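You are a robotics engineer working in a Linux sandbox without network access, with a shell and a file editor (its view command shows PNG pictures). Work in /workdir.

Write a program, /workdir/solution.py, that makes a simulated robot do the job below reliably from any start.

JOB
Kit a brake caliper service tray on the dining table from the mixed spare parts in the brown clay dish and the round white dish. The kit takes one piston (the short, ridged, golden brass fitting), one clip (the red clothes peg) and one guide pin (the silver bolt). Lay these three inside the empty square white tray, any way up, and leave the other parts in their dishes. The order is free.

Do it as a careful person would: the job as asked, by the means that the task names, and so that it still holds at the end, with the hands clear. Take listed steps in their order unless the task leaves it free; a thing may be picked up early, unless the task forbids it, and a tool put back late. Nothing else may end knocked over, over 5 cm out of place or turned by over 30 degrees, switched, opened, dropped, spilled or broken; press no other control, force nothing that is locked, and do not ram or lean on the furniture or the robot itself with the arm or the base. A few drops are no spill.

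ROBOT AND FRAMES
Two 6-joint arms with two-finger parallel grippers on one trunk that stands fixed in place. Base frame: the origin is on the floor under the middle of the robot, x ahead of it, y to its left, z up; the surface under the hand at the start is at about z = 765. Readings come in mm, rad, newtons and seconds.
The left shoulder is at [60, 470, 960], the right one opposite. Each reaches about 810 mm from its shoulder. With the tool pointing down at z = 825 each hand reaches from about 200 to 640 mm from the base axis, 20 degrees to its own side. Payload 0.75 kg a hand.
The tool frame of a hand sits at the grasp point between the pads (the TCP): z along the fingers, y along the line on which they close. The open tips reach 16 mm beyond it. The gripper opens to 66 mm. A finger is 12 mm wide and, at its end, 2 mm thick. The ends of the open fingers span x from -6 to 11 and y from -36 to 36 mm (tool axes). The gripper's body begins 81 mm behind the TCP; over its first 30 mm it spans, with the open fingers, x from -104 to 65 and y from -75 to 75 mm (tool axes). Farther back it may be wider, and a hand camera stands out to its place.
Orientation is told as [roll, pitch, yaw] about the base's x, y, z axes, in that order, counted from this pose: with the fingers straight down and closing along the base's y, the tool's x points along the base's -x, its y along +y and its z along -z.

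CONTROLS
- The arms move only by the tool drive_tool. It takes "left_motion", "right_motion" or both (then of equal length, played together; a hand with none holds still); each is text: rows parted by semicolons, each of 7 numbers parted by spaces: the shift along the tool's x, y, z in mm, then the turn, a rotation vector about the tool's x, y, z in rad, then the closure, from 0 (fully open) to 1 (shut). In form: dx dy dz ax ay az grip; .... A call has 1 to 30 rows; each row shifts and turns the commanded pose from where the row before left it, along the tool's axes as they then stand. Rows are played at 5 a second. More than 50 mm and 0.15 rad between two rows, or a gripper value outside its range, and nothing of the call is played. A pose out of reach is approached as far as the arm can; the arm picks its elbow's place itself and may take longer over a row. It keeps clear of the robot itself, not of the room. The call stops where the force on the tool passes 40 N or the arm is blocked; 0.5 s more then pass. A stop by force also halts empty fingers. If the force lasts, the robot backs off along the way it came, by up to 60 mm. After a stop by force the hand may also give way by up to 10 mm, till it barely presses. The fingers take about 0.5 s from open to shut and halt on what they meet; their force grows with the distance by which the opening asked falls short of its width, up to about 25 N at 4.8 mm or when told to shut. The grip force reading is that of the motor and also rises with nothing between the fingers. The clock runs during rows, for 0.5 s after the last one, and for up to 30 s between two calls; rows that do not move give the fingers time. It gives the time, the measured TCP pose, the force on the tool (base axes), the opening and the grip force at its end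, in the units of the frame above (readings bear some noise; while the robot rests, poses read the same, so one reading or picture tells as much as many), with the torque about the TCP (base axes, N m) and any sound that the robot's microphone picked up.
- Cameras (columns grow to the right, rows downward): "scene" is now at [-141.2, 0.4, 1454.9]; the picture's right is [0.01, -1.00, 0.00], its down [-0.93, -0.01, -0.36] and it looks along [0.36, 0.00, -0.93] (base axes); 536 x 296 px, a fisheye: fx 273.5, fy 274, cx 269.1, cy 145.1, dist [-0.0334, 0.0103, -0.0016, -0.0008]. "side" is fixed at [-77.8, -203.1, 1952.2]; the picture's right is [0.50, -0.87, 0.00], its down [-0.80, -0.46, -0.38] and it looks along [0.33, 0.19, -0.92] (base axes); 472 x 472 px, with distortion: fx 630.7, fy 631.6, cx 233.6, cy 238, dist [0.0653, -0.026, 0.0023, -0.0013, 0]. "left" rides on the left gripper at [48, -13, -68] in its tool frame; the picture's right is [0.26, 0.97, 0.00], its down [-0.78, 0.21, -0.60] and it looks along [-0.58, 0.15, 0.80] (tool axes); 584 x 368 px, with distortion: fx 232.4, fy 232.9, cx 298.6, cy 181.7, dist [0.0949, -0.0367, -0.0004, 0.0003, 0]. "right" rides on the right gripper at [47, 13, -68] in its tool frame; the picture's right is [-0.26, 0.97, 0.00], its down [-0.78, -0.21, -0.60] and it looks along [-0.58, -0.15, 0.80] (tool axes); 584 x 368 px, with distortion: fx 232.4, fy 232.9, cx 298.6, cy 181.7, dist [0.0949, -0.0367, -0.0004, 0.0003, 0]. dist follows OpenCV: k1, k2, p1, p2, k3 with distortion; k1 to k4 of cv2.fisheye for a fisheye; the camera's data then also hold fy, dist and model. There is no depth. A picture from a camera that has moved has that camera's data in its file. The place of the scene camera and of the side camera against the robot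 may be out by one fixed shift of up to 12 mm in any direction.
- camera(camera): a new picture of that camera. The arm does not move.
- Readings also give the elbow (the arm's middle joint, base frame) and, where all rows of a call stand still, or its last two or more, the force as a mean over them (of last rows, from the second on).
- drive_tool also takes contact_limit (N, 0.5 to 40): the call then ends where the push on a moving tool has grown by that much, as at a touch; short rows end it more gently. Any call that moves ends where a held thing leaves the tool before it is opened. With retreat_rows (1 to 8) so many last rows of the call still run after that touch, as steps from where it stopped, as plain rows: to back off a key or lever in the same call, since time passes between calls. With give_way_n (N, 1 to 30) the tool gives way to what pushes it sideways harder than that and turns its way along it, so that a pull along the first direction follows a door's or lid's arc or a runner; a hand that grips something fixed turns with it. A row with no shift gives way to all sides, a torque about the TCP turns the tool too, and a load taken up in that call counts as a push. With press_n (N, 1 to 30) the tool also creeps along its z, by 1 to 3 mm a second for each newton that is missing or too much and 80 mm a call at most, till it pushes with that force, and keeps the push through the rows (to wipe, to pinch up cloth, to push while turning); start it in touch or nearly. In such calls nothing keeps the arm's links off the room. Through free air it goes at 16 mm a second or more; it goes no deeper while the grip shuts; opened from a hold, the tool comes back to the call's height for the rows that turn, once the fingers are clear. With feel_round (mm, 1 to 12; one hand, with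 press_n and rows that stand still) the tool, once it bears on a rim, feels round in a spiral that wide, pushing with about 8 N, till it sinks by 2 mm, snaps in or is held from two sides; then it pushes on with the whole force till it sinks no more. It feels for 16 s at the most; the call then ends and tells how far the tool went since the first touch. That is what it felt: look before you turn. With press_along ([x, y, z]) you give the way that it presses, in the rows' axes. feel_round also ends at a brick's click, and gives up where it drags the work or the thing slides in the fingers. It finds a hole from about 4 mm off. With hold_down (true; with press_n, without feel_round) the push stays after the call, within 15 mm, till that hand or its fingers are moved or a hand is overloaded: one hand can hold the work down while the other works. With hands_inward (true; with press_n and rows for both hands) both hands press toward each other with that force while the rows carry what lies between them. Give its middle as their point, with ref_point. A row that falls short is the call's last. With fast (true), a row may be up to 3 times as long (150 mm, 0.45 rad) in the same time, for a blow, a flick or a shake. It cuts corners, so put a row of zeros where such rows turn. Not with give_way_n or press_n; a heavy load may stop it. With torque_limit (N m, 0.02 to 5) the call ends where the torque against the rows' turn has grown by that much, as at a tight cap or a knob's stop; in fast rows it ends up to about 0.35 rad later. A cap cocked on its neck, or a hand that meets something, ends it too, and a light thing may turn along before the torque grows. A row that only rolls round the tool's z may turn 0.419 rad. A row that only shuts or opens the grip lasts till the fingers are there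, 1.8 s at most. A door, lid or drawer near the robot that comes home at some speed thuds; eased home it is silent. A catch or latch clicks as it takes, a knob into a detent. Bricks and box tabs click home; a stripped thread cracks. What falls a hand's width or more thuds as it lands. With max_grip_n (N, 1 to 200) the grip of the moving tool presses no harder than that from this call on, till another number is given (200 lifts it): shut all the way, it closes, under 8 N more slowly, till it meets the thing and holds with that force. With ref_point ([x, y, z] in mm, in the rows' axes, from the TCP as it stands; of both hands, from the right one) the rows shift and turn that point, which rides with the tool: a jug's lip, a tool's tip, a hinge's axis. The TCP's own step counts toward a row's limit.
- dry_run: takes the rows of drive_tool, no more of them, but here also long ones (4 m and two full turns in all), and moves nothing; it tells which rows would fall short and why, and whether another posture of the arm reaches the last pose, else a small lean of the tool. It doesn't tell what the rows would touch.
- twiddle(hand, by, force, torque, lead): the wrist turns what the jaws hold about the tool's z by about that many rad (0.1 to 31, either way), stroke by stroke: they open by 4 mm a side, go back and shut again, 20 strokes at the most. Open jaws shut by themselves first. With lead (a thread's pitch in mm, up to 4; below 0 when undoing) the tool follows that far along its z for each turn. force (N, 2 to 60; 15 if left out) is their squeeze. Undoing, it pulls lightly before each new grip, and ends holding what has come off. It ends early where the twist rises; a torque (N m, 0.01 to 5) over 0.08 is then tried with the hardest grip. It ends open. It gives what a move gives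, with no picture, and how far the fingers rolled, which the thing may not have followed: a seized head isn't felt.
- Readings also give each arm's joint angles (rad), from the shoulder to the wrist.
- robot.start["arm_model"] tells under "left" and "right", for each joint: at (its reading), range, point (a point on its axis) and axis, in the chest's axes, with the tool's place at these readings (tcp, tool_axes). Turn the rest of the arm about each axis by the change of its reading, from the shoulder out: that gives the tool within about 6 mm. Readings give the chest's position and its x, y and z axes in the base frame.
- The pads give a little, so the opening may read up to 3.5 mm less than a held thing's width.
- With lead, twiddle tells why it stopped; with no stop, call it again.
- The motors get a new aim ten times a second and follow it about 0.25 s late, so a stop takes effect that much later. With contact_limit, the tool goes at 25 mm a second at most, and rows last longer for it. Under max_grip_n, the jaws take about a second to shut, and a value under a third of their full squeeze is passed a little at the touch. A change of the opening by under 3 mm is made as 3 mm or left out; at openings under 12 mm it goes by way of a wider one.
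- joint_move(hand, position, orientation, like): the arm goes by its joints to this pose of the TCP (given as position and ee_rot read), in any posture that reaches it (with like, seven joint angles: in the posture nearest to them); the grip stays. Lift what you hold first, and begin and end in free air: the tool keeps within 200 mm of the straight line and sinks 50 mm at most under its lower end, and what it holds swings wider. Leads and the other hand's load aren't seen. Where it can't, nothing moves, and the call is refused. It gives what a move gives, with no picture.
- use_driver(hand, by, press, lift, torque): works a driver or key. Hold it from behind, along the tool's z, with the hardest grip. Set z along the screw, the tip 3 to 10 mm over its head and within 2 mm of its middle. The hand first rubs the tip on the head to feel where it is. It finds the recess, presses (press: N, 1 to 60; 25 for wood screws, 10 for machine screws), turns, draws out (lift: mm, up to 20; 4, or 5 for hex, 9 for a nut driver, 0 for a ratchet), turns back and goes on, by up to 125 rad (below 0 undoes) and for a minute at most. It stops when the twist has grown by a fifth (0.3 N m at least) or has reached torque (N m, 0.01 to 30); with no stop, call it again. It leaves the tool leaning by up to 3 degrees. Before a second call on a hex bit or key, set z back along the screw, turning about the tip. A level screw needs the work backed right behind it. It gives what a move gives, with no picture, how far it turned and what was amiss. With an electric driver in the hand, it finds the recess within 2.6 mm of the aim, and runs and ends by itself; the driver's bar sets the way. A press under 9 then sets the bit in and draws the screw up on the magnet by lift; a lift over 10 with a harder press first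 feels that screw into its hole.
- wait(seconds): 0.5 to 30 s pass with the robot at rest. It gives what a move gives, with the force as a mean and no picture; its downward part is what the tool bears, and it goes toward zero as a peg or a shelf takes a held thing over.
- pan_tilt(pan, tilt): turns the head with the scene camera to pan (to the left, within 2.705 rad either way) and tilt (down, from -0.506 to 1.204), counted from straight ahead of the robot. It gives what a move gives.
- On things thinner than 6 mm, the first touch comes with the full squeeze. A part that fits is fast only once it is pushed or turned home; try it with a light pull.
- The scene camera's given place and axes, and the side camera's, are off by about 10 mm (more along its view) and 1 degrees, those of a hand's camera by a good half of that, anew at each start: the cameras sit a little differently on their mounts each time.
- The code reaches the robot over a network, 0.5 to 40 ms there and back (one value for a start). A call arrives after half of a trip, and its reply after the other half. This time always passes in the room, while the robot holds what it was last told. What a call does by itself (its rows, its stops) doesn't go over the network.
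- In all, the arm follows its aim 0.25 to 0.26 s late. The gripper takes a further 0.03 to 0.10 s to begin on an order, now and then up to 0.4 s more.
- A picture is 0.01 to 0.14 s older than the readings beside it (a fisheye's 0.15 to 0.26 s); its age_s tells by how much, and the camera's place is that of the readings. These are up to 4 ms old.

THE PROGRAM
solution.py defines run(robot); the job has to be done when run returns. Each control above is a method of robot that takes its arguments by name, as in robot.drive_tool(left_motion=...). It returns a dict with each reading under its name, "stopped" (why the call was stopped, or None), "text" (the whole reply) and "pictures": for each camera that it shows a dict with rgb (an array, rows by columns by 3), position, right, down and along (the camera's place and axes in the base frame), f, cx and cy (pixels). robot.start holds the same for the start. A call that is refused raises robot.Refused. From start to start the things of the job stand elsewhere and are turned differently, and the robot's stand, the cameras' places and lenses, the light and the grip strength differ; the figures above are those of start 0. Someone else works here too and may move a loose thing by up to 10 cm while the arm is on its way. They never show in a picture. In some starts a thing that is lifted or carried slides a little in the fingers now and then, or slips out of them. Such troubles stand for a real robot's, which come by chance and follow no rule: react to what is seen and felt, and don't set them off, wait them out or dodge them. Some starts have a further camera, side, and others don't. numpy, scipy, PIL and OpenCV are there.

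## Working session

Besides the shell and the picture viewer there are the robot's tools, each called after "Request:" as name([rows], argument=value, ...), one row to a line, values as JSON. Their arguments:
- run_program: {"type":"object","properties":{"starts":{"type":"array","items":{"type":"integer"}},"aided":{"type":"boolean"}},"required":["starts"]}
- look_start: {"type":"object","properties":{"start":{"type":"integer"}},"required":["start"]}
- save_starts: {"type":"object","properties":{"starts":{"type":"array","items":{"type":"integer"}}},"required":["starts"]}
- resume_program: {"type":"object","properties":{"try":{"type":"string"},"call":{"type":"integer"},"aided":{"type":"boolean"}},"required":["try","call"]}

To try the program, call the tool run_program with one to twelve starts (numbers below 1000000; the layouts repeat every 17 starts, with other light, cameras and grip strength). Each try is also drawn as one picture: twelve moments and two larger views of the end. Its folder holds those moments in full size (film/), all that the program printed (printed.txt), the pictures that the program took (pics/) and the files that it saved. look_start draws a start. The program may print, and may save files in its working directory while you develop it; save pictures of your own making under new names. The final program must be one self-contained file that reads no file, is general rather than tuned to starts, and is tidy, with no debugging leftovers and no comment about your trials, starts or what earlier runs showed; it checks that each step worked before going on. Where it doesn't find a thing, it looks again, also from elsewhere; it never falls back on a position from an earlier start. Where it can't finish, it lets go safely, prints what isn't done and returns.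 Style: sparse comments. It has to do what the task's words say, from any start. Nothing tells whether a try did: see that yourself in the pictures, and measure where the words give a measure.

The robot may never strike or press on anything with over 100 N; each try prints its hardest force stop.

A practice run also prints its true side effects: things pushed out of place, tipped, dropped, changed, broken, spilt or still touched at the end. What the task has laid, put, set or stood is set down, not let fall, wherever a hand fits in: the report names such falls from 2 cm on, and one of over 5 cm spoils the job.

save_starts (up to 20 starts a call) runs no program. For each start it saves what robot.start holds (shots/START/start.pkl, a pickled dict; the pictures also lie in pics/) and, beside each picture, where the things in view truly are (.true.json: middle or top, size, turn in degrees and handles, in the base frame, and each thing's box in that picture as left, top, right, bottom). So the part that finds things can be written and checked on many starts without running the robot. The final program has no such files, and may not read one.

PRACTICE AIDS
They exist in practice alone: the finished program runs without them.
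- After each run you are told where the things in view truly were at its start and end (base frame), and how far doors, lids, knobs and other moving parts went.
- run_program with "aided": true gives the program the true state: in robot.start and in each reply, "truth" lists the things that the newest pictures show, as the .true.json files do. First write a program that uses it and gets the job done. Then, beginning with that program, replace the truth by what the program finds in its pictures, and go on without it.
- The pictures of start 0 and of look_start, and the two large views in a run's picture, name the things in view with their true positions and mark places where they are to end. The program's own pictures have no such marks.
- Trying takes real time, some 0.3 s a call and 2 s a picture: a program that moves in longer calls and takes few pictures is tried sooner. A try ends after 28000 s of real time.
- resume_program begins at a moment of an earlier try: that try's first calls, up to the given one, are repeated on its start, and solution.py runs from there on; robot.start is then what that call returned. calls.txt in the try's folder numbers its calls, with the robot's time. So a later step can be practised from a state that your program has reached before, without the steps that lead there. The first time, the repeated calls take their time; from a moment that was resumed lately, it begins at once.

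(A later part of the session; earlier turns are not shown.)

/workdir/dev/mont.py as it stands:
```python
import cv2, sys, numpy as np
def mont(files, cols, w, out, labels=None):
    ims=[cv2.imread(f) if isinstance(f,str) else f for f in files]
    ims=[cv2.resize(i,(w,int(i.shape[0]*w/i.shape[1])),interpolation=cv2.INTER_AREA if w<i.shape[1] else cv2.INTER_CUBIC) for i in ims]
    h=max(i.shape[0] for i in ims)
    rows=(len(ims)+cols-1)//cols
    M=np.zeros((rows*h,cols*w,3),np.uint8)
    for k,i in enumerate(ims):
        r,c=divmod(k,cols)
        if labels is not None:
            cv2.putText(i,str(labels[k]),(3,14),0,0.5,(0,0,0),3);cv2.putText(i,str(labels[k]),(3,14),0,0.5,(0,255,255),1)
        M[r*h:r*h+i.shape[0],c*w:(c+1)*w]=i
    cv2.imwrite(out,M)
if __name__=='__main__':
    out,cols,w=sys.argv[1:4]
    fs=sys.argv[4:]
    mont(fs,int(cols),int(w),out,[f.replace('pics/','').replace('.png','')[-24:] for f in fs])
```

View /workdir/dev/m.png

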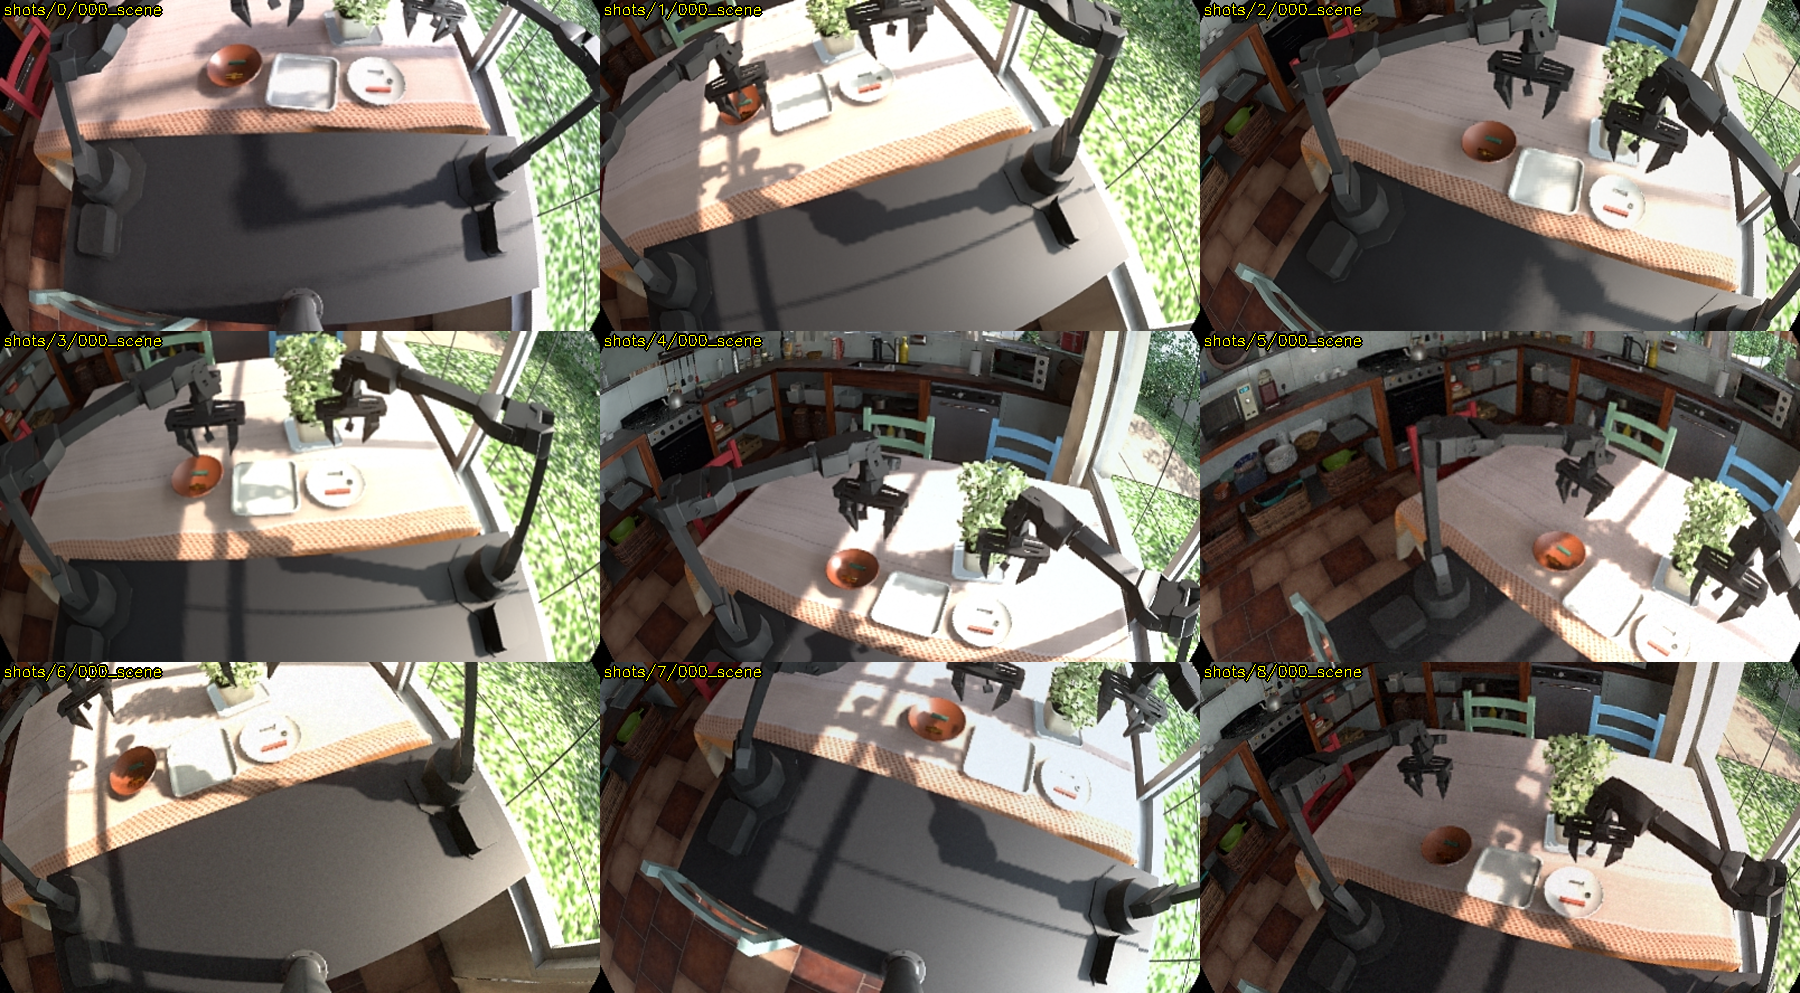

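View /workdir/dev/m2.png

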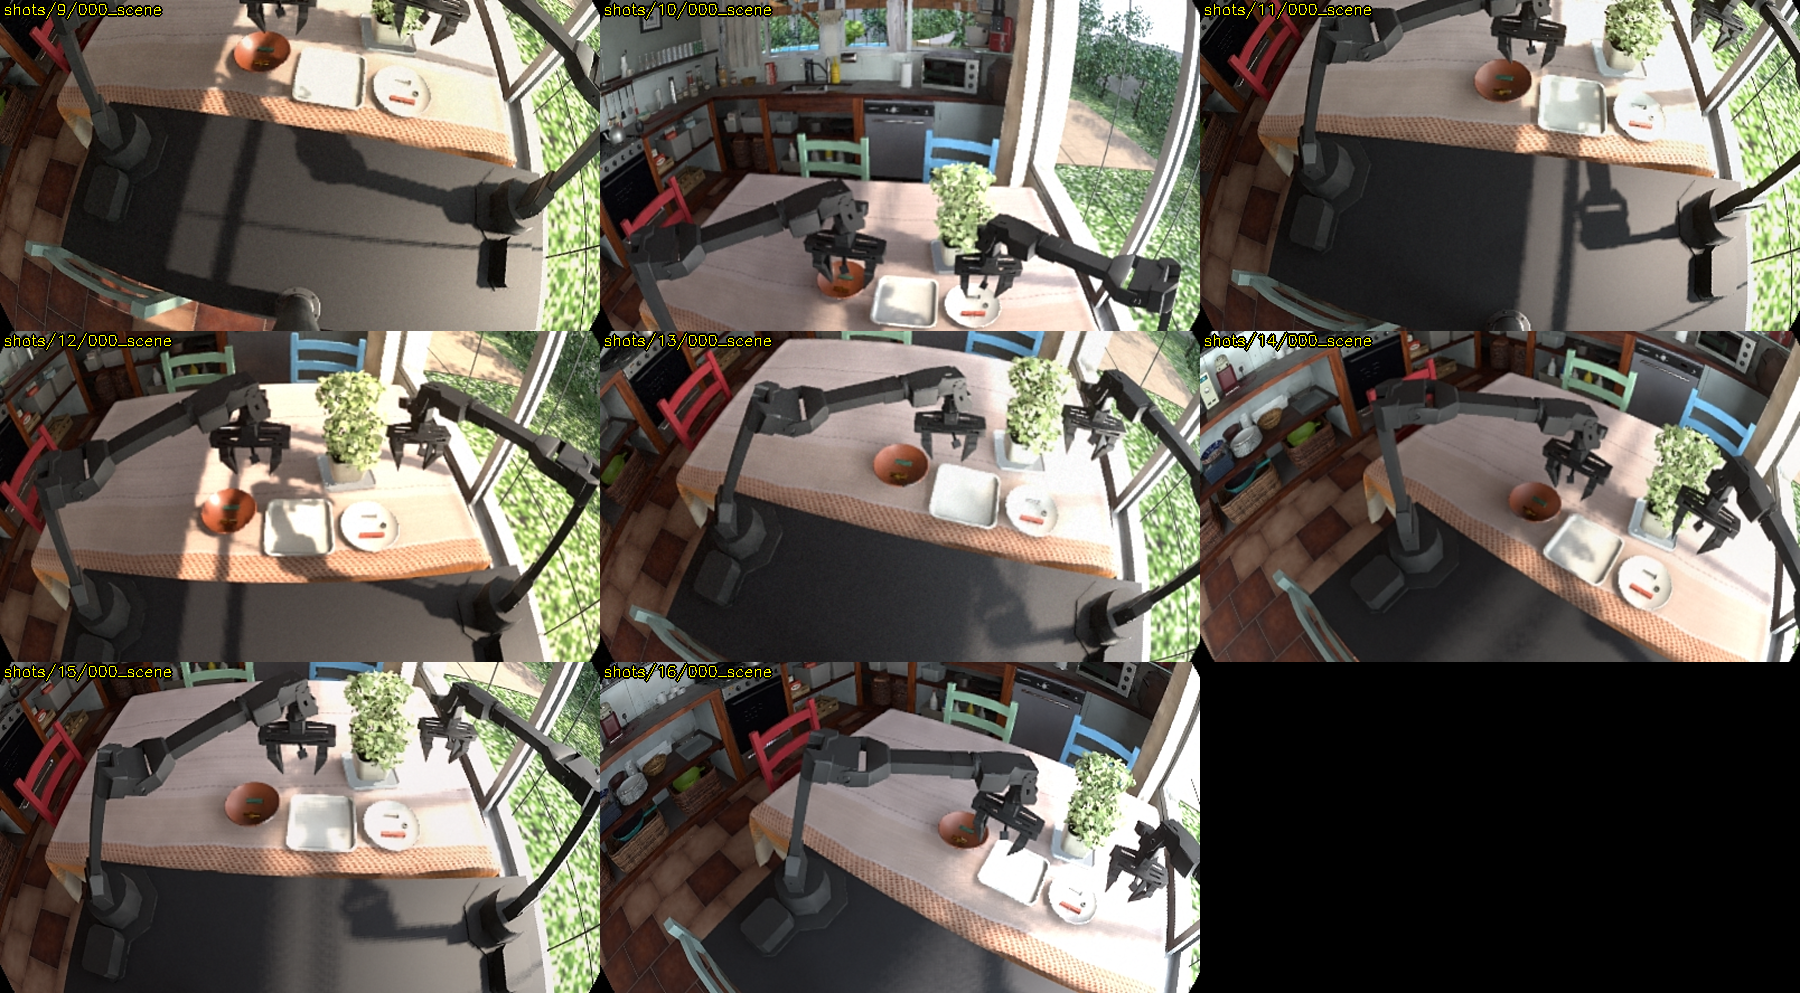

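```bash
cd /workdir && python3 dev/mont.py dev/m.png 3 584 $(for s in 0 1 2 3 4 5 6 7 8 9 12 16; do echo shots/$s/pics/000_right.png; done); python3 dev/mont.py dev/m2.png 3 584 $(for s in 0 1 2 3 4 5 6 7 8 9 12 16; do echo shots/$s/pics/000_left.png; done)
```

```text
(no output)
```

View /workdir/dev/m.png

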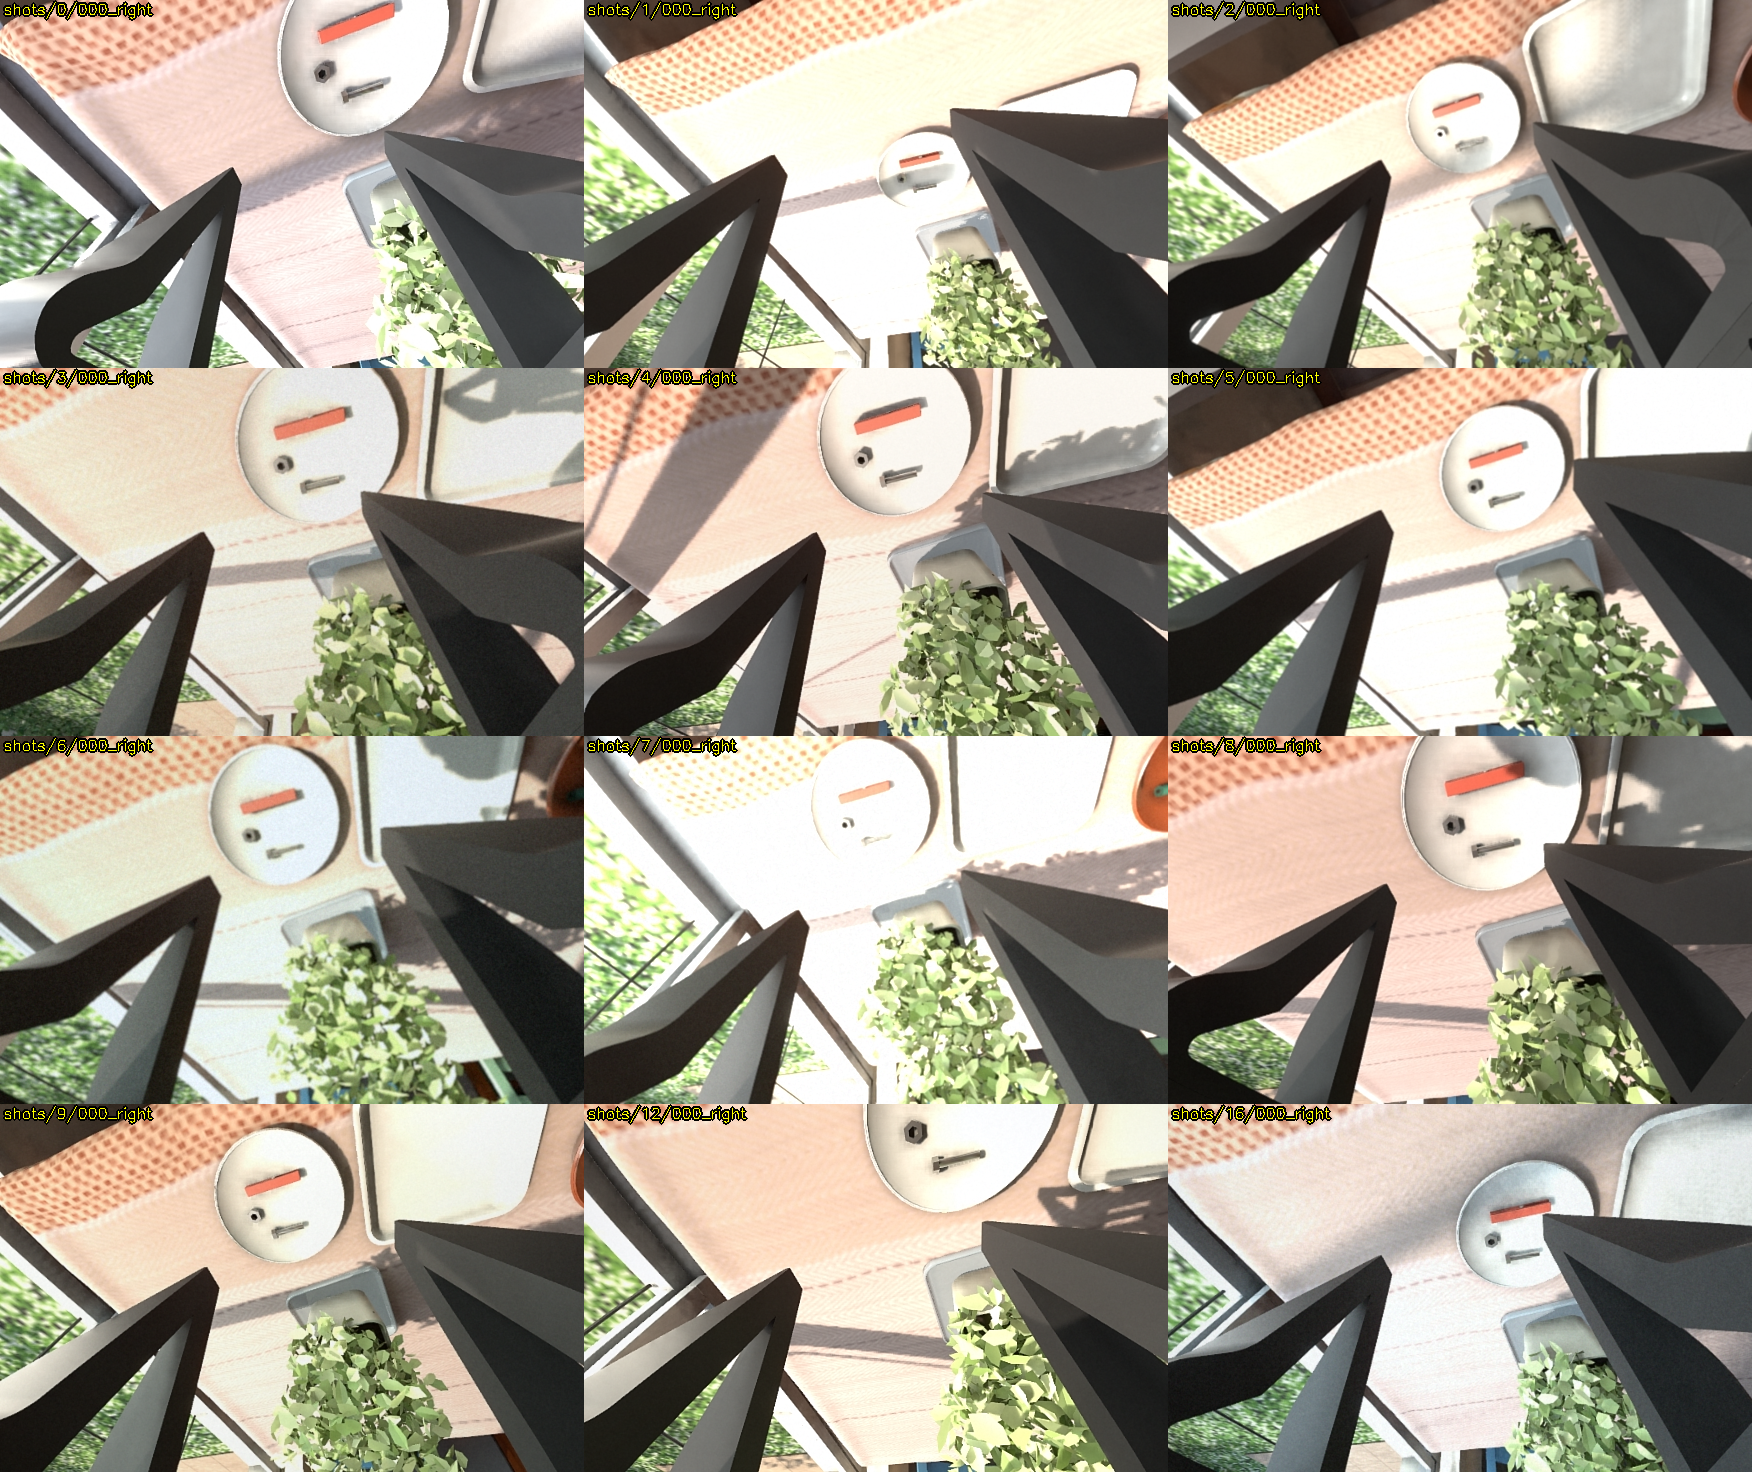

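View /workdir/dev/m2.png

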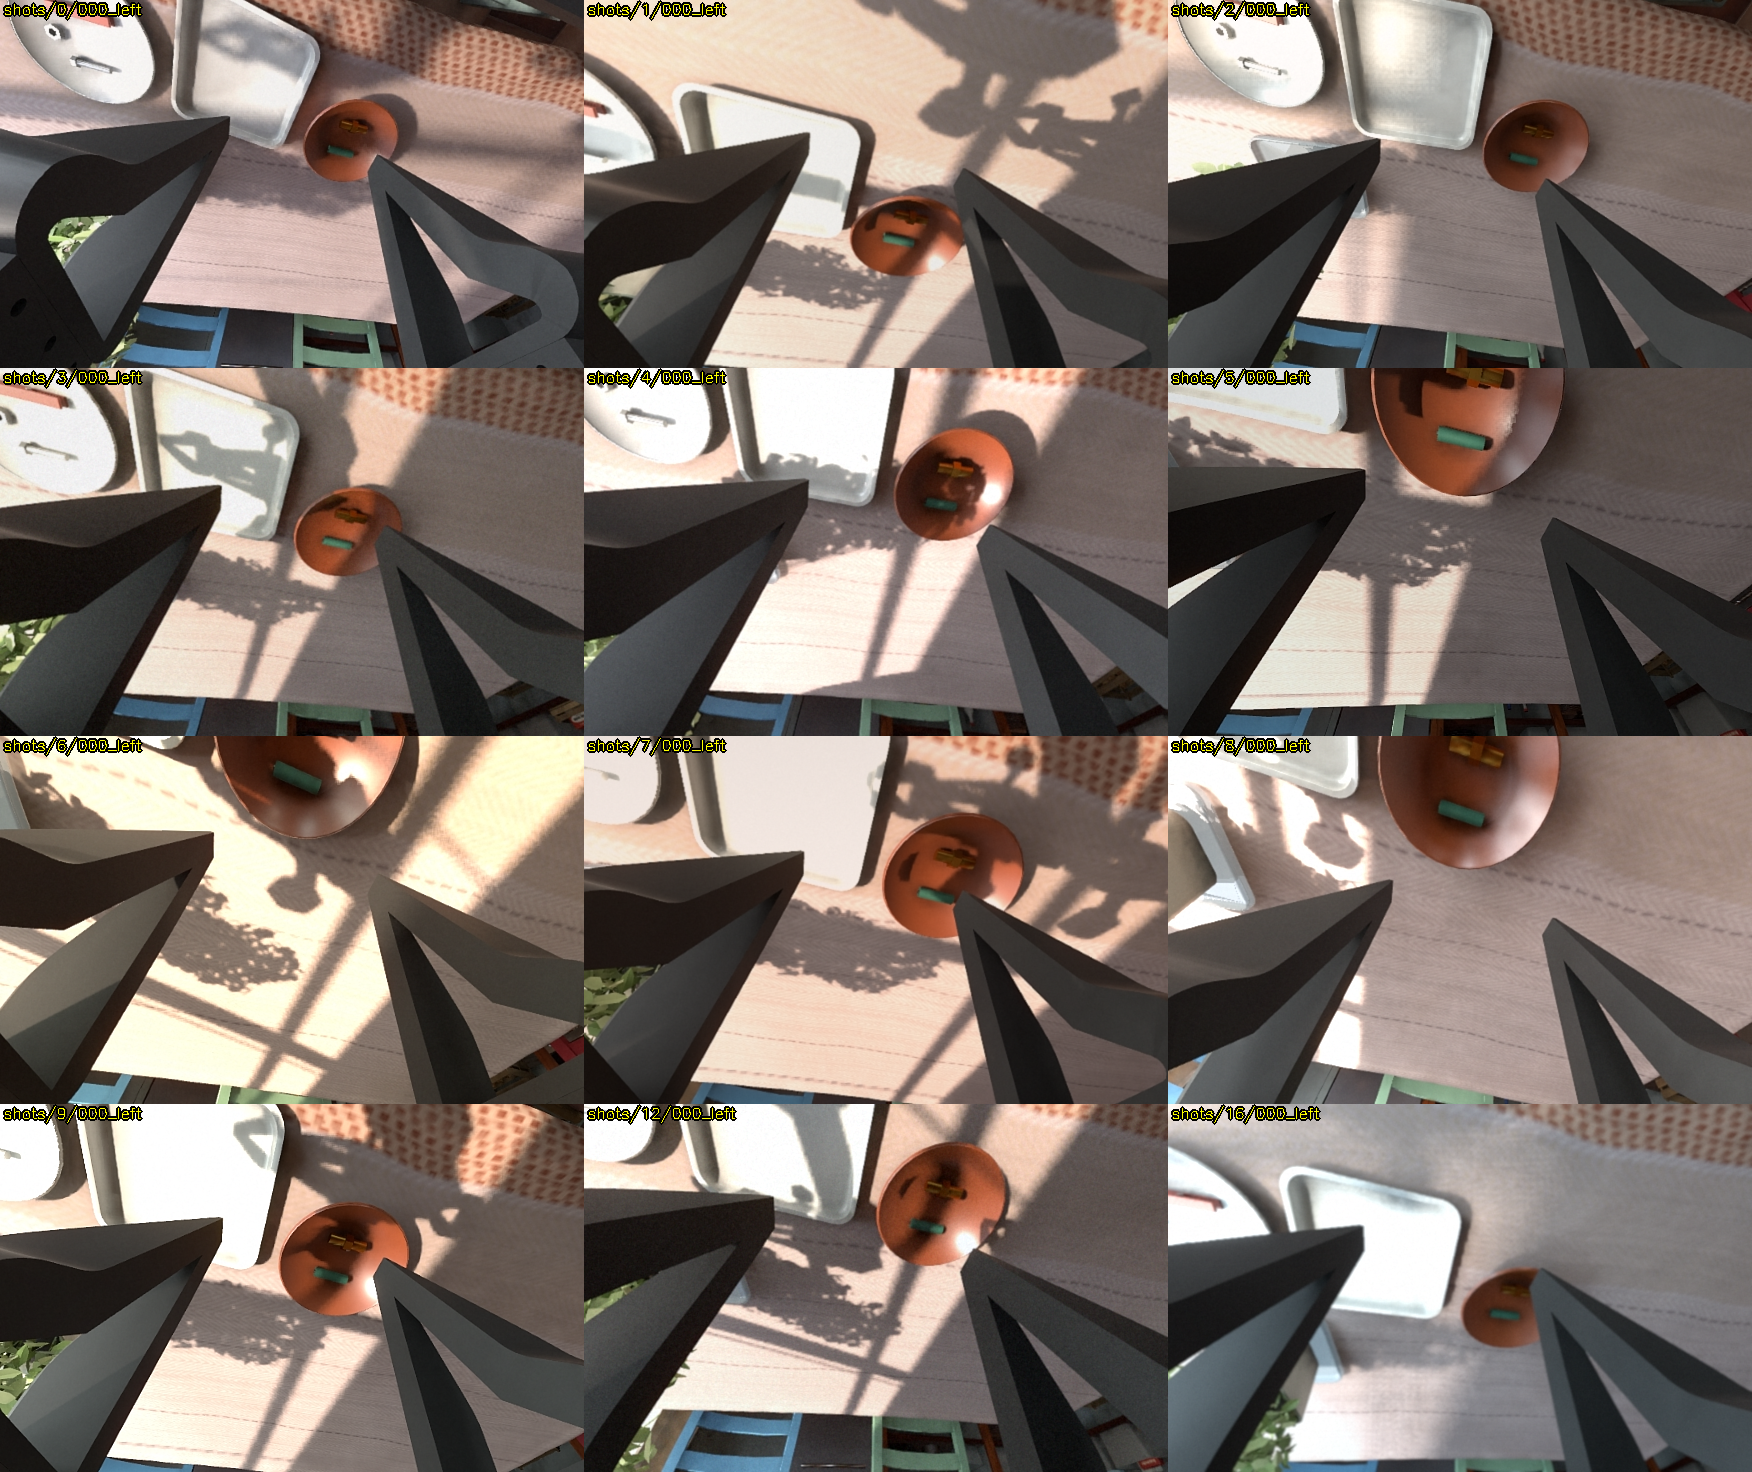

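```bash
cd /workdir && cat > solution.py <<'EOF'
import pickle, time
import numpy as np
from scipy.spatial.transform import Rotation as Rot
DOWN=np.diag([-1.,1,-1])
def R_of(rpy): return Rot.from_euler('xyz',rpy).as_matrix()@DOWN
LOG=[]
def run(robot):
    st=robot.start
    T={t['name']:t for t in st['truth']} if isinstance(st['truth'],list) else st['truth']
    print(T.keys())
    cmd={h:(np.array(st[h+'_position']),R_of(st[h+'_ee_rot'])) for h in ('left','right')}
    def rep(h,r,tag):
        p,R=cmd[h]
        print(tag,h,'t',r['t'],'err',np.round(np.array(r[h+'_position'])-p,1),'rot',np.round(np.degrees(Rot.from_matrix(R_of(r[h+'_ee_rot'])@R.T).as_rotvec()),1),'z',r[h+'_position'][2],'F',r[h+'_force'],'w',r[h+'_grip_width'],r[h+'_gripper_force'],r['stopped'],list(r.get('pictures',{})))
    def move(h,p,R,g,tag='',step=25,**kw):
        p=np.array(p,float);p0,R0=cmd[h]
        rv=Rot.from_matrix(R0.T@R).as_rotvec()
        n=int(max(1,np.ceil(np.linalg.norm(p-p0)/step),np.ceil(np.linalg.norm(rv)/0.12)))
        rows=[];Rc=R0
        for i in range(n):
            d=Rc.T@(p-p0)/n
            rows.append(' '.join('%.4f'%v for v in [*d,*(rv/n),g]))
            Rc=Rc@Rot.from_rotvec(rv/n).as_matrix()
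        t=time.time()
        r=robot.drive_tool(**{h+'_motion':'; '.join(rows)},**kw)
        cmd[h]=(p,R)
        rep(h,r,tag)
        LOG.append(('move',h,tag,r))
        return r
    def pic(c,tag=''):
        r=robot.camera(camera=c);LOG.append(('pic',c,tag,r));return r
    r=robot.pan_tilt(pan=0,tilt=0.9);print(r['text'],r.keys())
    r=pic('scene');print(r['text'],r.keys())
    for h,name,yaw in (('right','coach bolt',np.pi/2),('left','hose coupling',-np.pi/2)):
        for i in range(3): r=move(h,*cmd[h],0,'zero')
        print(r['text'])
        c=np.array(T[name]['centre'])
        R=R_of([0,0,yaw])
        move(h,[c[0]-40,c[1],950],R,0,'above');pic(h,'950')
        for g in (0.25,0.5,0.75,1.0):
            move(h,*cmd[h],g,'grip');pic(h,'g')
        move(h,[c[0]-30,c[1],880],R,0,'880');pic(h,'880')
        move(h,[c[0],c[1],840],R,0.4,'840');pic(h,'840')
        move(h,[c[0],c[1],815],R,0.4,'815');pic(h,'815')
        for z in range(800,772,-3):
            move(h,[c[0],c[1],z],R,0.4,str(z))
        pic(h,'down')
        for z in (778,782,786,790): move(h,[c[0],c[1],z],R,0.4,str(z))
        move(h,*cmd[h],1,'close');pic(h,'closed')
        move(h,[c[0],c[1],850],R,1,'lift');pic(h,'lift');pic('side')
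        t=np.array(T['enamel tray']['centre'])+[0,-30*np.sign(yaw),0]
        move(h,[t[0],t[1],850],R,1,'over');pic(h,'over')
        move(h,[t[0],t[1],805],R,1,'over')
        r=move(h,[t[0],t[1],770],R,1,'cl',step=3,contact_limit=5);print(r['text']);pic(h,'set')
        cmd[h]=(np.array(r[h+'_position']),R)
        move(h,*cmd[h],1,'zero')
        move(h,*cmd[h],0.5,'open')
        move(h,[t[0],t[1],880],R,0.5,'up');pic(h,'after')
        move(h,[300,-np.sign(yaw)*350,980],R,0,'park')
    pic('scene')
    pickle.dump((st,LOG),open('log.pkl','wb'))
EOF
```

```text
(no output)
```

Request:
run_program(starts=[0], aided=true)

```text
start 0: the program ran to its end; ended at 72 s after 101 calls; force stops 0; side effects: none; picture: runs/002_start0/film.png
truly, at the start (base frame, mm): hose coupling middle [385.0, 180.0, 782.0], turned -90.0 degrees; enamel tray middle [362.0, -14.0, 777.0], turned -7.0 degrees; clothes peg middle [340.0, -220.0, 773.0], turned -90.0 degrees; coach bolt middle [405.0, -220.0, 777.0], turned -90.0 degrees; hex nut middle [373.0, -260.0, 774.0], turned -90.0 degrees; clothes peg jaw middle [340.0, -225.0, 781.0], turned to -0.0 degrees (shut 0.0, open 11.0); saucer dish middle [370.0, -220.0, 777.0], turned -90.0 degrees; basil plant middle [592.0, -173.0, 943.0], turned -82.0 degrees; plant saucer middle [595.0, -175.0, 774.0], turned -82.0 degrees; clay casserole dish middle [410.0, 180.0, 787.0], turned -90.0 degrees; battery cell middle [440.0, 180.0, 778.0], turned -90.0 degrees
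truly, at the end (base frame, mm): hose coupling middle [361.0, 22.0, 781.0], turned -90.0 degrees; enamel tray middle [363.0, -13.0, 776.0], turned -7.0 degrees; clothes peg middle [343.0, -221.0, 773.0], turned -89.0 degrees; coach bolt middle [362.0, -41.0, 777.0], turned -93.0 degrees; hex nut middle [377.0, -260.0, 774.0], turned -89.0 degrees; clothes peg jaw middle [343.0, -226.0, 781.0], turned to -0.0 degrees (shut 0.0, open 11.0); saucer dish middle [373.0, -220.0, 777.0], turned -89.0 degrees; clay casserole dish middle [411.0, 182.0, 787.0], turned -91.0 degrees; battery cell middle [440.0, 182.0, 778.0], turned -91.0 degrees; basil plant middle [590.0, -172.0, 943.0], turned -81.0 degrees; plant saucer middle [595.0, -175.0, 774.0], turned -81.0 degrees
truly, parts that move: clothes peg jaw turns from 0 (shut) to 11 (open) degrees: -0 at the start, -0 to -0 on the way, -0 at the end
 10.9] w 40.6 0.5 None []
778 left t 56.7 err [ 2.6 -4.5 10.6] rot [-1.2 -0.6 -0. ] z 788.6 F [0.8, -0.9, 11.1] w 40.2 0.5 None []
782 left t 57.4 err [ 1.6 -4.1  6.6] rot [-1.1 -0.5 -0. ] z 788.6 F [3.3, -3.6, 6.1] w 39.8 0.0 None []
786 left t 58.1 err [ 0.9 -3.1  2.6] rot [-0.9 -0.1 -0. ] z 788.6 F [8.2, -8.2, 0.1] w 39.7 0.0 None []
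790 left t 58.8 err [-0.5 -1.9 -1.5] rot [-0.5  0.2 -0. ] z 788.5 F [11.2, -10.3, -2.9] w 39.7 0.0 None []
close left t 59.7 err [-0.6 -1.  -1.4] rot [-0.3  0.2 -0. ] z 788.6 F [11.3, -8.8, -0.2] w 21.0 24.9 None []
lift left t 60.9 err [ -6.3   4.7 -13.8] rot [ 0.9  1.5 -0.1] z 836.2 F [-1.7, 1.7, -8.3] w 21.0 25.3 None []
over left t 62.8 err [-1.9  5.3  2.7] rot [-0.1  0.  -0.1] z 852.7 F [-13.4, 20.2, -0.8] w 21.0 25.2 None []
over left t 63.7 err [0.6 0.7 8.3] rot [-0.5 -0.3 -0. ] z 813.3 F [5.3, -6.1, 4.8] w 21.0 25.6 None []
cl left t 66.0 err [-0.5  2.1 19.6] rot [0.2 0.3 0. ] z 789.6 F [-4.4, 6.8, -1.8] w 21.0 25.2 stopped in row 9 (left hand): the force on the tool changed by as much as was asked; the commanded pose now lies on the row's line, as far along as the tool got []
t: 66.0
left_position: [361.5, 18.1, 789.6]
left_ee_rot: [-0.005, 0.003, -1.57]
left_force: [-4.4, 6.8, -1.8]
left_torque: [-0.21, -0.24, -0.03]
left_grip_width: 21.0
left_gripper_force: 25.2
left_joint angles: [0.983, 0.874, 0.0, 1.1, 0.002, 1.173, -0.59]
left_elbow: [208.9, 247.1, 1107.1]
right_position: [301.2, -349.5, 977.1]
right_ee_rot: [-0.005, -0.009, 1.574]
right_force: [-1.1, 0.7, -1.2]
right_torque: [0.03, -0.34, -0.04]
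right_grip_width: 66.0
right_gripper_force: 0.1
right_joint angles: [0.459, -0.257, 0.0, 2.128, 0.005, 1.264, -1.119]
right_elbow: [43.0, -478.0, 1264.9]
left joints allow a turn about the tool's z of: [2.443, -3.491]
chest position: [-0.0, 0.0, 960.3]
chest axes: [[1.0, 0.0, 0.0], [0.0, 1.0, 0.0], [0.0, 0.0, 1.0]]
head pan, tilt: [0.0, 0.901]
stopped in row 9 (left hand): the force on the tool changed by as much as was asked; the commanded pose now lies on the row's line, as far along as the tool got
zero left t 66.8 err [-0.8  1.  -0.3] rot [ 0.5  0.4 -0. ] z 789.3 F [-3.0, 4.9, -2.0] w 21.0 24.8 None []
open left t 67.5 err [-1.   1.2 -0.3] rot [ 0.6  0.4 -0. ] z 789.3 F [-2.2, 2.4, -1.1] w 33.0 0.1 None []
up left t 68.8 err [ -2.    4.3 -14.3] rot [1.9 1.2 0. ] z 865.7 F [-2.6, 4.0, -7.8] w 33.0 0.1 None []
park left t 72.3 err [ 1.4 -2.4  4. ] rot [-0.5  0.6 -0. ] z 984.0 F [11.7, -7.4, 2.6] w 66.0 0.1 None []
```

```bash
cd /workdir && ls runs/002_start0 runs/002_start0/pics; cat runs/002_start0/printed.txt | cut -c1-330 | grep -v "^left_\|^right_\|^chest\|^head"; head -20 runs/002_start0/calls.txt | cut -c1-200
```

```text
runs/002_start0:
calls.txt
film
film.png
log.pkl
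pics
printed.txt
solution.py

runs/002_start0/pics:
000_left.json
000_left.png
000_right.json
000_right.png
000_scene.json
000_scene.png
000_side.json
000_side.png
002_scene.json
002_scene.png
008_right.json
008_right.png
010_right.json
010_right.png
012_right.json
012_right.png
014_right.json
014_right.png
016_right.json
016_right.png
018_right.json
018_right.png
021_right.json
021_right.png
023_right.json
023_right.png
035_right.json
035_right.png
042_right.json
042_right.png
044_right.json
044_right.png
045_side.json
045_side.png
047_right.json
047_right.png
051_right.json
051_right.png
056_right.json
056_right.png
063_left.json
063_left.png
065_left.json
065_left.png
068_left.json
068_left.png
070_left.json
070_left.png
072_left.json
072_left.png
074_left.json
074_left.png
076_left.json
076_left.png
078_left.json
078_left.png
091_left.json
091_left.png
097_left.json
097_left.png
100_left.json
100_left.png
101_side.json
101_side.png
103_left.json
103_left.png
107_left.json
107_left.png
111_left.json
111_left.png
114_scene.json
114_scene.png
dict_keys(['hose coupling', 'enamel tray', 'clothes peg', 'coach bolt', 'hex nut', 'clothes peg jaw', 'saucer dish', 'basil plant', 'plant saucer', 'clay casserole dish', 'battery cell'])
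t: 1.3
taken dict_keys(['stopped', 'text', 'taken', 'truth', 'pictures'])
zero right t 2.0 err [0.1 0.1 0. ] rot [0. 0. 0.] z 982.3 F [2.4, 0.0, 1.5] w 66.0 0.0 None []
zero right t 2.7 err [0.1 0.1 0. ] rot [0. 0. 0.] z 982.3 F [0.7, 0.8, 1.4] w 66.0 0.1 None []
zero right t 3.4 err [0.1 0.1 0. ] rot [0. 0. 0.] z 982.3 F [2.3, 0.7, 1.4] w 66.0 0.1 None []
t: 3.4
right joints allow a turn about the tool's z of: [2.443, -3.491]
above right t 6.7 err [-2.6 -2.3  1.1] rot [-0.1 -0.1 -0.4] z 951.1 F [-9.6, -8.6, -0.9] w 66.0 0.1 None []
grip right t 7.6 err [-1.6 -2.3  1.5] rot [-0.2 -0.2 -0.2] z 951.5 F [-9.6, -8.1, -1.7] w 50.0 0.0 None []
grip right t 8.6 err [-1.7 -1.3  1.8] rot [ 0.1 -0.1 -0.2] z 951.8 F [-6.5, -4.2, 2.4] w 33.0 0.0 None []
grip right t 9.5 err [-1.1 -1.3  1.7] rot [ 0.1 -0.3 -0.1] z 951.7 F [-7.7, -5.1, -0.9] w 17.0 0.0 None []
grip right t 10.4 err [-1.1 -1.3  1.7] rot [ 0.1 -0.3 -0.1] z 951.7 F [-6.6, -6.1, -1.2] w 0.0 20.2 None []
880 right t 11.5 err [ 0.7 -0.1  6.2] rot [ 0.4 -0.7 -0.1] z 886.2 F [1.0, 1.9, 6.1] w 65.9 0.0 None []
840 right t 12.5 err [-2.9 -1.   3.8] rot [-0.3  0.1  0. ] z 843.8 F [-10.7, -6.5, 2.3] w 39.8 0.0 None []
815 right t 13.2 err [2.5 2.2 8.1] rot [ 0.1 -0.4  0. ] z 823.1 F [1.8, 1.4, 4.9] w 39.8 0.1 None []
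800 right t 13.9 err [3.6 2.9 7.6] rot [ 0.2 -0.4  0. ] z 807.6 F [2.1, 1.9, 5.6] w 39.8 0.2 None []
797 right t 14.6 err [3.2 2.6 6.5] rot [ 0.2 -0.5  0. ] z 803.5 F [1.6, 1.9, 5.0] w 39.8 0.0 None []
794 right t 15.3 err [3.4 2.6 6.3] rot [ 0.2 -0.4  0. ] z 800.3 F [1.5, 1.5, 5.1] w 39.8 0.0 None []
791 right t 16.1 err [3.1 2.3 6. ] rot [ 0.2 -0.5  0. ] z 797.0 F [2.9, 2.1, 5.7] w 39.8 0.1 None []
788 right t 16.8 err [2.9 2.4 6.1] rot [ 0.2 -0.5  0. ] z 794.1 F [1.9, 3.0, 5.5] w 39.8 0.1 None []
785 right t 17.5 err [2.9 2.  6. ] rot [ 0.2 -0.5  0. ] z 791.0 F [3.1, 2.5, 7.0] w 39.8 0.1 None []
782 right t 18.2 err [3.6 2.7 8.6] rot [ 0.3 -0.7  0. ] z 790.6 F [0.1, 0.3, 10.6] w 39.6 0.0 None []
779 right t 18.9 err [ 4.7  3.5 11.4] rot [ 0.6 -1.   0. ] z 790.4 F [0.3, 1.2, 11.7] w 39.6 0.2 None []
776 right t 19.6 err [ 5.4  4.  13.8] rot [ 0.7 -1.2  0. ] z 789.8 F [-1.6, 0.7, 14.1] w 39.5 0.0 None []
773 right t 20.3 err [ 6.5  4.8 16.1] rot [ 0.9 -1.5 -0. ] z 789.1 F [-3.4, -1.4, 18.0] w 39.6 0.0 None []
778 right t 21.1 err [ 6.3  4.6 11.1] rot [ 0.9 -1.4 -0.1] z 789.1 F [-0.6, -1.0, 11.7] w 39.6 0.1 None []
782 right t 21.8 err [5.6 4.3 7.2] rot [ 0.8 -1.2  0.2] z 789.2 F [-2.4, -0.9, 8.3] w 40.0 0.3 None []
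786 right t 22.5 err [3.4 2.8 4.3] rot [ 0.4 -0.6  0.2] z 790.3 F [-1.8, 0.1, 1.1] w 39.8 0.0 None []
790 right t 23.2 err [1.1 1.5 0. ] rot [0.  0.  0.1] z 790.0 F [-1.4, 0.2, -0.6] w 39.8 0.0 None []
close right t 24.1 err [1.1 1.1 0. ] rot [-0.1 -0.   0.1] z 790.0 F [5.1, 2.6, -0.5] w 13.0 24.5 None []
lift right t 25.2 err [ -3.2  -2.5 -12.7] rot [-1.   1.2  0.1] z 837.3 F [0.0, -0.8, -8.7] w 13.0 24.8 None []
over right t 27.5 err [-0.6 -0.5  2.1] rot [-0.2 -0.4  0.2] z 852.1 F [-11.4, -15.9, -0.2] w 13.0 25.1 None []
over right t 28.4 err [0.7 2.4 6.6] rot [ 0.  -0.6  0.2] z 811.6 F [1.6, 3.1, 5.2] w 13.0 25.4 None []
cl right t 30.8 err [ 2.1  2.4 20.1] rot [ 0.  -0.8  0.1] z 790.1 F [1.0, 0.8, 0.8] w 13.0 25.2 stopped in row 9 (right hand): the force on the tool changed by as much as was asked; the commanded pose now lies on the row's line, as far along as the tool got []
t: 30.8
right joints allow a turn about the tool's z of: [3.665, -2.443]
stopped in row 9 (right hand): the force on the tool changed by as much as was asked; the commanded pose now lies on the row's line, as far along as the tool got
zero right t 31.5 err [ 0.  -0.1  0. ] rot [ 0.  -0.8  0.1] z 790.1 F [0.8, 0.1, 0.4] w 13.0 24.8 None []
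open right t 32.2 err [-0.8 -1.4  0. ] rot [-0.3 -0.6  0.1] z 790.1 F [-6.2, -8.9, -0.2] w 33.0 0.1 None []
up right t 33.5 err [ -2.5  -4.1 -15. ] rot [-1.6  0.3  0. ] z 865.0 F [-0.4, -1.3, -8.4] w 33.0 0.0 None []
park right t 36.9 err [ 1.5  1.8 -2.8] rot [ 0.5 -0.4  0.3] z 977.2 F [9.0, 5.0, 0.2] w 66.0 0.0 None []
zero left t 37.6 err [-0.6  0.7 -0.2] rot [ 0.2  0.1 -0. ] z 1084.4 F [-0.2, 2.4, -1.5] w 66.0 0.1 None []
zero left t 38.3 err [-0.6  0.7 -0.2] rot [ 0.2  0.1 -0. ] z 1084.4 F [-1.7, 1.6, -1.1] w 66.0 0.1 None []
zero left t 39.0 err [-0.6  0.7 -0.2] rot [ 0.2  0.1 -0. ] z 1084.4 F [-0.6, 2.5, -0.9] w 66.0 0.0 None []
t: 39.0
left joints allow a turn about the tool's z of: [4.014, -1.92]
above left t 42.3 err [-1.8 -1.2 -5.2] rot [0.5 0.8 0.4] z 944.8 F [12.7, -13.8, 0.5] w 66.0 0.0 None []
grip left t 43.2 err [-1.8 -1.1 -5.3] rot [0.5 0.8 0.2] z 944.7 F [12.4, -13.3, 1.5] w 50.0 0.0 None []
grip left t 44.2 err [-1.9 -1.1 -5.4] rot [0.5 0.8 0.2] z 944.6 F [12.6, -13.3, 1.1] w 33.0 0.1 None []
grip left t 45.1 err [-1.9 -1.  -5.6] rot [0.5 0.8 0.2] z 944.4 F [12.8, -13.2, 1.5] w 16.0 0.1 None []
grip left t 46.0 err [-2.  -1.  -5.7] rot [0.5 0.8 0.2] z 944.3 F [12.0, -14.1, 2.2] w 0.0 19.6 None []
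880 left t 47.1 err [-2.8 -2.1  7.7] rot [-1.  -0.3  0.2] z 887.7 F [3.2, -3.7, 5.7] w 66.0 0.0 None []
840 left t 48.1 err [-6.   1.6  4.1] rot [-0.1  0.6  0.2] z 844.1 F [-12.3, 9.9, 1.4] w 40.0 0.0 None []
815 left t 48.8 err [-0.9 -2.2  8. ] rot [-0.7 -0.1  0.2] z 823.0 F [2.8, -4.1, 5.3] w 40.0 0.1 None []
800 left t 49.5 err [-0.3 -2.8  7.7] rot [-0.7 -0.1  0.2] z 807.7 F [3.1, -3.5, 5.2] w 40.0 0.1 None []
797 left t 50.2 err [ 0.  -3.1  7.9] rot [-0.7 -0.1  0.2] z 804.9 F [3.6, -3.8, 5.1] w 40.0 0.1 None []
794 left t 50.9 err [-0.2 -3.   7.7] rot [-0.7 -0.1  0.2] z 801.7 F [4.3, -3.5, 6.3] w 40.0 0.0 None []
791 left t 51.6 err [ 0.  -3.1  7.8] rot [-0.7 -0.1  0.2] z 798.8 F [2.8, -3.7, 5.7] w 40.0 0.0 None []
788 left t 52.4 err [ 0.  -3.   7.6] rot [-0.7 -0.1  0.2] z 795.6 F [2.9, -3.3, 5.5] w 40.0 0.1 None []
785 left t 53.1 err [ 0.2 -3.5  8.1] rot [-0.7 -0.1  0.2] z 793.1 F [4.5, -4.4, 5.1] w 40.0 0.0 None []
782 left t 53.8 err [ 0.5 -3.4  8. ] rot [-0.7 -0.1  0.2] z 790.0 F [2.9, -2.9, 5.3] w 40.0 0.1 None []
779 left t 54.5 err [ 0.9 -3.6  9.7] rot [-0.8 -0.2  0.1] z 788.7 F [4.2, -3.7, 9.9] w 40.2 0.4 None []
776 left t 55.2 err [ 1.3 -3.9 12.6] rot [-1.  -0.3  0.1] z 788.6 F [4.0, -4.4, 12.7] w 40.4 1.2 None []
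773 left t 55.9 err [ 1.9 -4.5 16.3] rot [-1.2 -0.5 -0. ] z 789.3 F [4.0, -3.9, 10.9] w 40.6 0.5 None []
778 left t 56.7 err [ 2.6 -4.5 10.6] rot [-1.2 -0.6 -0. ] z 788.6 F [0.8, -0.9, 11.1] w 40.2 0.5 None []
782 left t 57.4 err [ 1.6 -4.1  6.6] rot [-1.1 -0.5 -0. ] z 788.6 F [3.3, -3.6, 6.1] w 39.8 0.0 None []
786 left t 58.1 err [ 0.9 -3.1  2.6] rot [-0.9 -0.1 -0. ] z 788.6 F [8.2, -8.2, 0.1] w 39.7 0.0 None []
790 left t 58.8 err [-0.5 -1.9 -1.5] rot [-0.5  0.2 -0. ] z 788.5 F [11.2, -10.3, -2.9] w 39.7 0.0 None []
close left t 59.7 err [-0.6 -1.  -1.4] rot [-0.3  0.2 -0. ] z 788.6 F [11.3, -8.8, -0.2] w 21.0 24.9 None []
lift left t 60.9 err [ -6.3   4.7 -13.8] rot [ 0.9  1.5 -0.1] z 836.2 F [-1.7, 1.7, -8.3] w 21.0 25.3 None []
over left t 62.8 err [-1.9  5.3  2.7] rot [-0.1  0.  -0.1] z 852.7 F [-13.4, 20.2, -0.8] w 21.0 25.2 None []
over left t 63.7 err [0.6 0.7 8.3] rot [-0.5 -0.3 -0. ] z 813.3 F [5.3, -6.1, 4.8] w 21.0 25.6 None []
cl left t 66.0 err [-0.5  2.1 19.6] rot [0.2 0.3 0. ] z 789.6 F [-4.4, 6.8, -1.8] w 21.0 25.2 stopped in row 9 (left hand): the force on the tool changed by as much as was asked; the commanded pose now lies on the row's line, as far along as the tool got []
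t: 66.0
left joints allow a turn about the tool's z of: [2.443, -3.491]
stopped in row 9 (left hand): the force on the tool changed by as much as was asked; the commanded pose now lies on the row's line, as far along as the tool got
zero left t 66.8 err [-0.8  1.  -0.3] rot [ 0.5  0.4 -0. ] z 789.3 F [-3.0, 4.9, -2.0] w 21.0 24.8 None []
open left t 67.5 err [-1.   1.2 -0.3] rot [ 0.6  0.4 -0. ] z 789.3 F [-2.2, 2.4, -1.1] w 33.0 0.1 None []
up left t 68.8 err [ -2.    4.3 -14.3] rot [1.9 1.2 0. ] z 865.7 F [-2.6, 4.0, -7.8] w 33.0 0.1 None []
park left t 72.3 err [ 1.4 -2.4  4. ] rot [-0.5  0.6 -0. ] z 984.0 F [11.7, -7.4, 2.6] w 66.0 0.1 None []
1 1.3 s pan_tilt
2 1.3 s camera
3 2.0 s drive_tool
4 2.7 s drive_tool
5 3.4 s drive_tool
6 6.7 s drive_tool
7 6.7 s camera
8 7.6 s drive_tool
9 7.6 s camera
10 8.6 s drive_tool
11 8.6 s camera
12 9.5 s drive_tool
13 9.5 s camera
14 10.4 s drive_tool
15 10.4 s camera
16 11.5 s drive_tool
17 11.5 s camera
18 12.5 s drive_tool
19 12.5 s camera
20 13.2 s drive_tool
```

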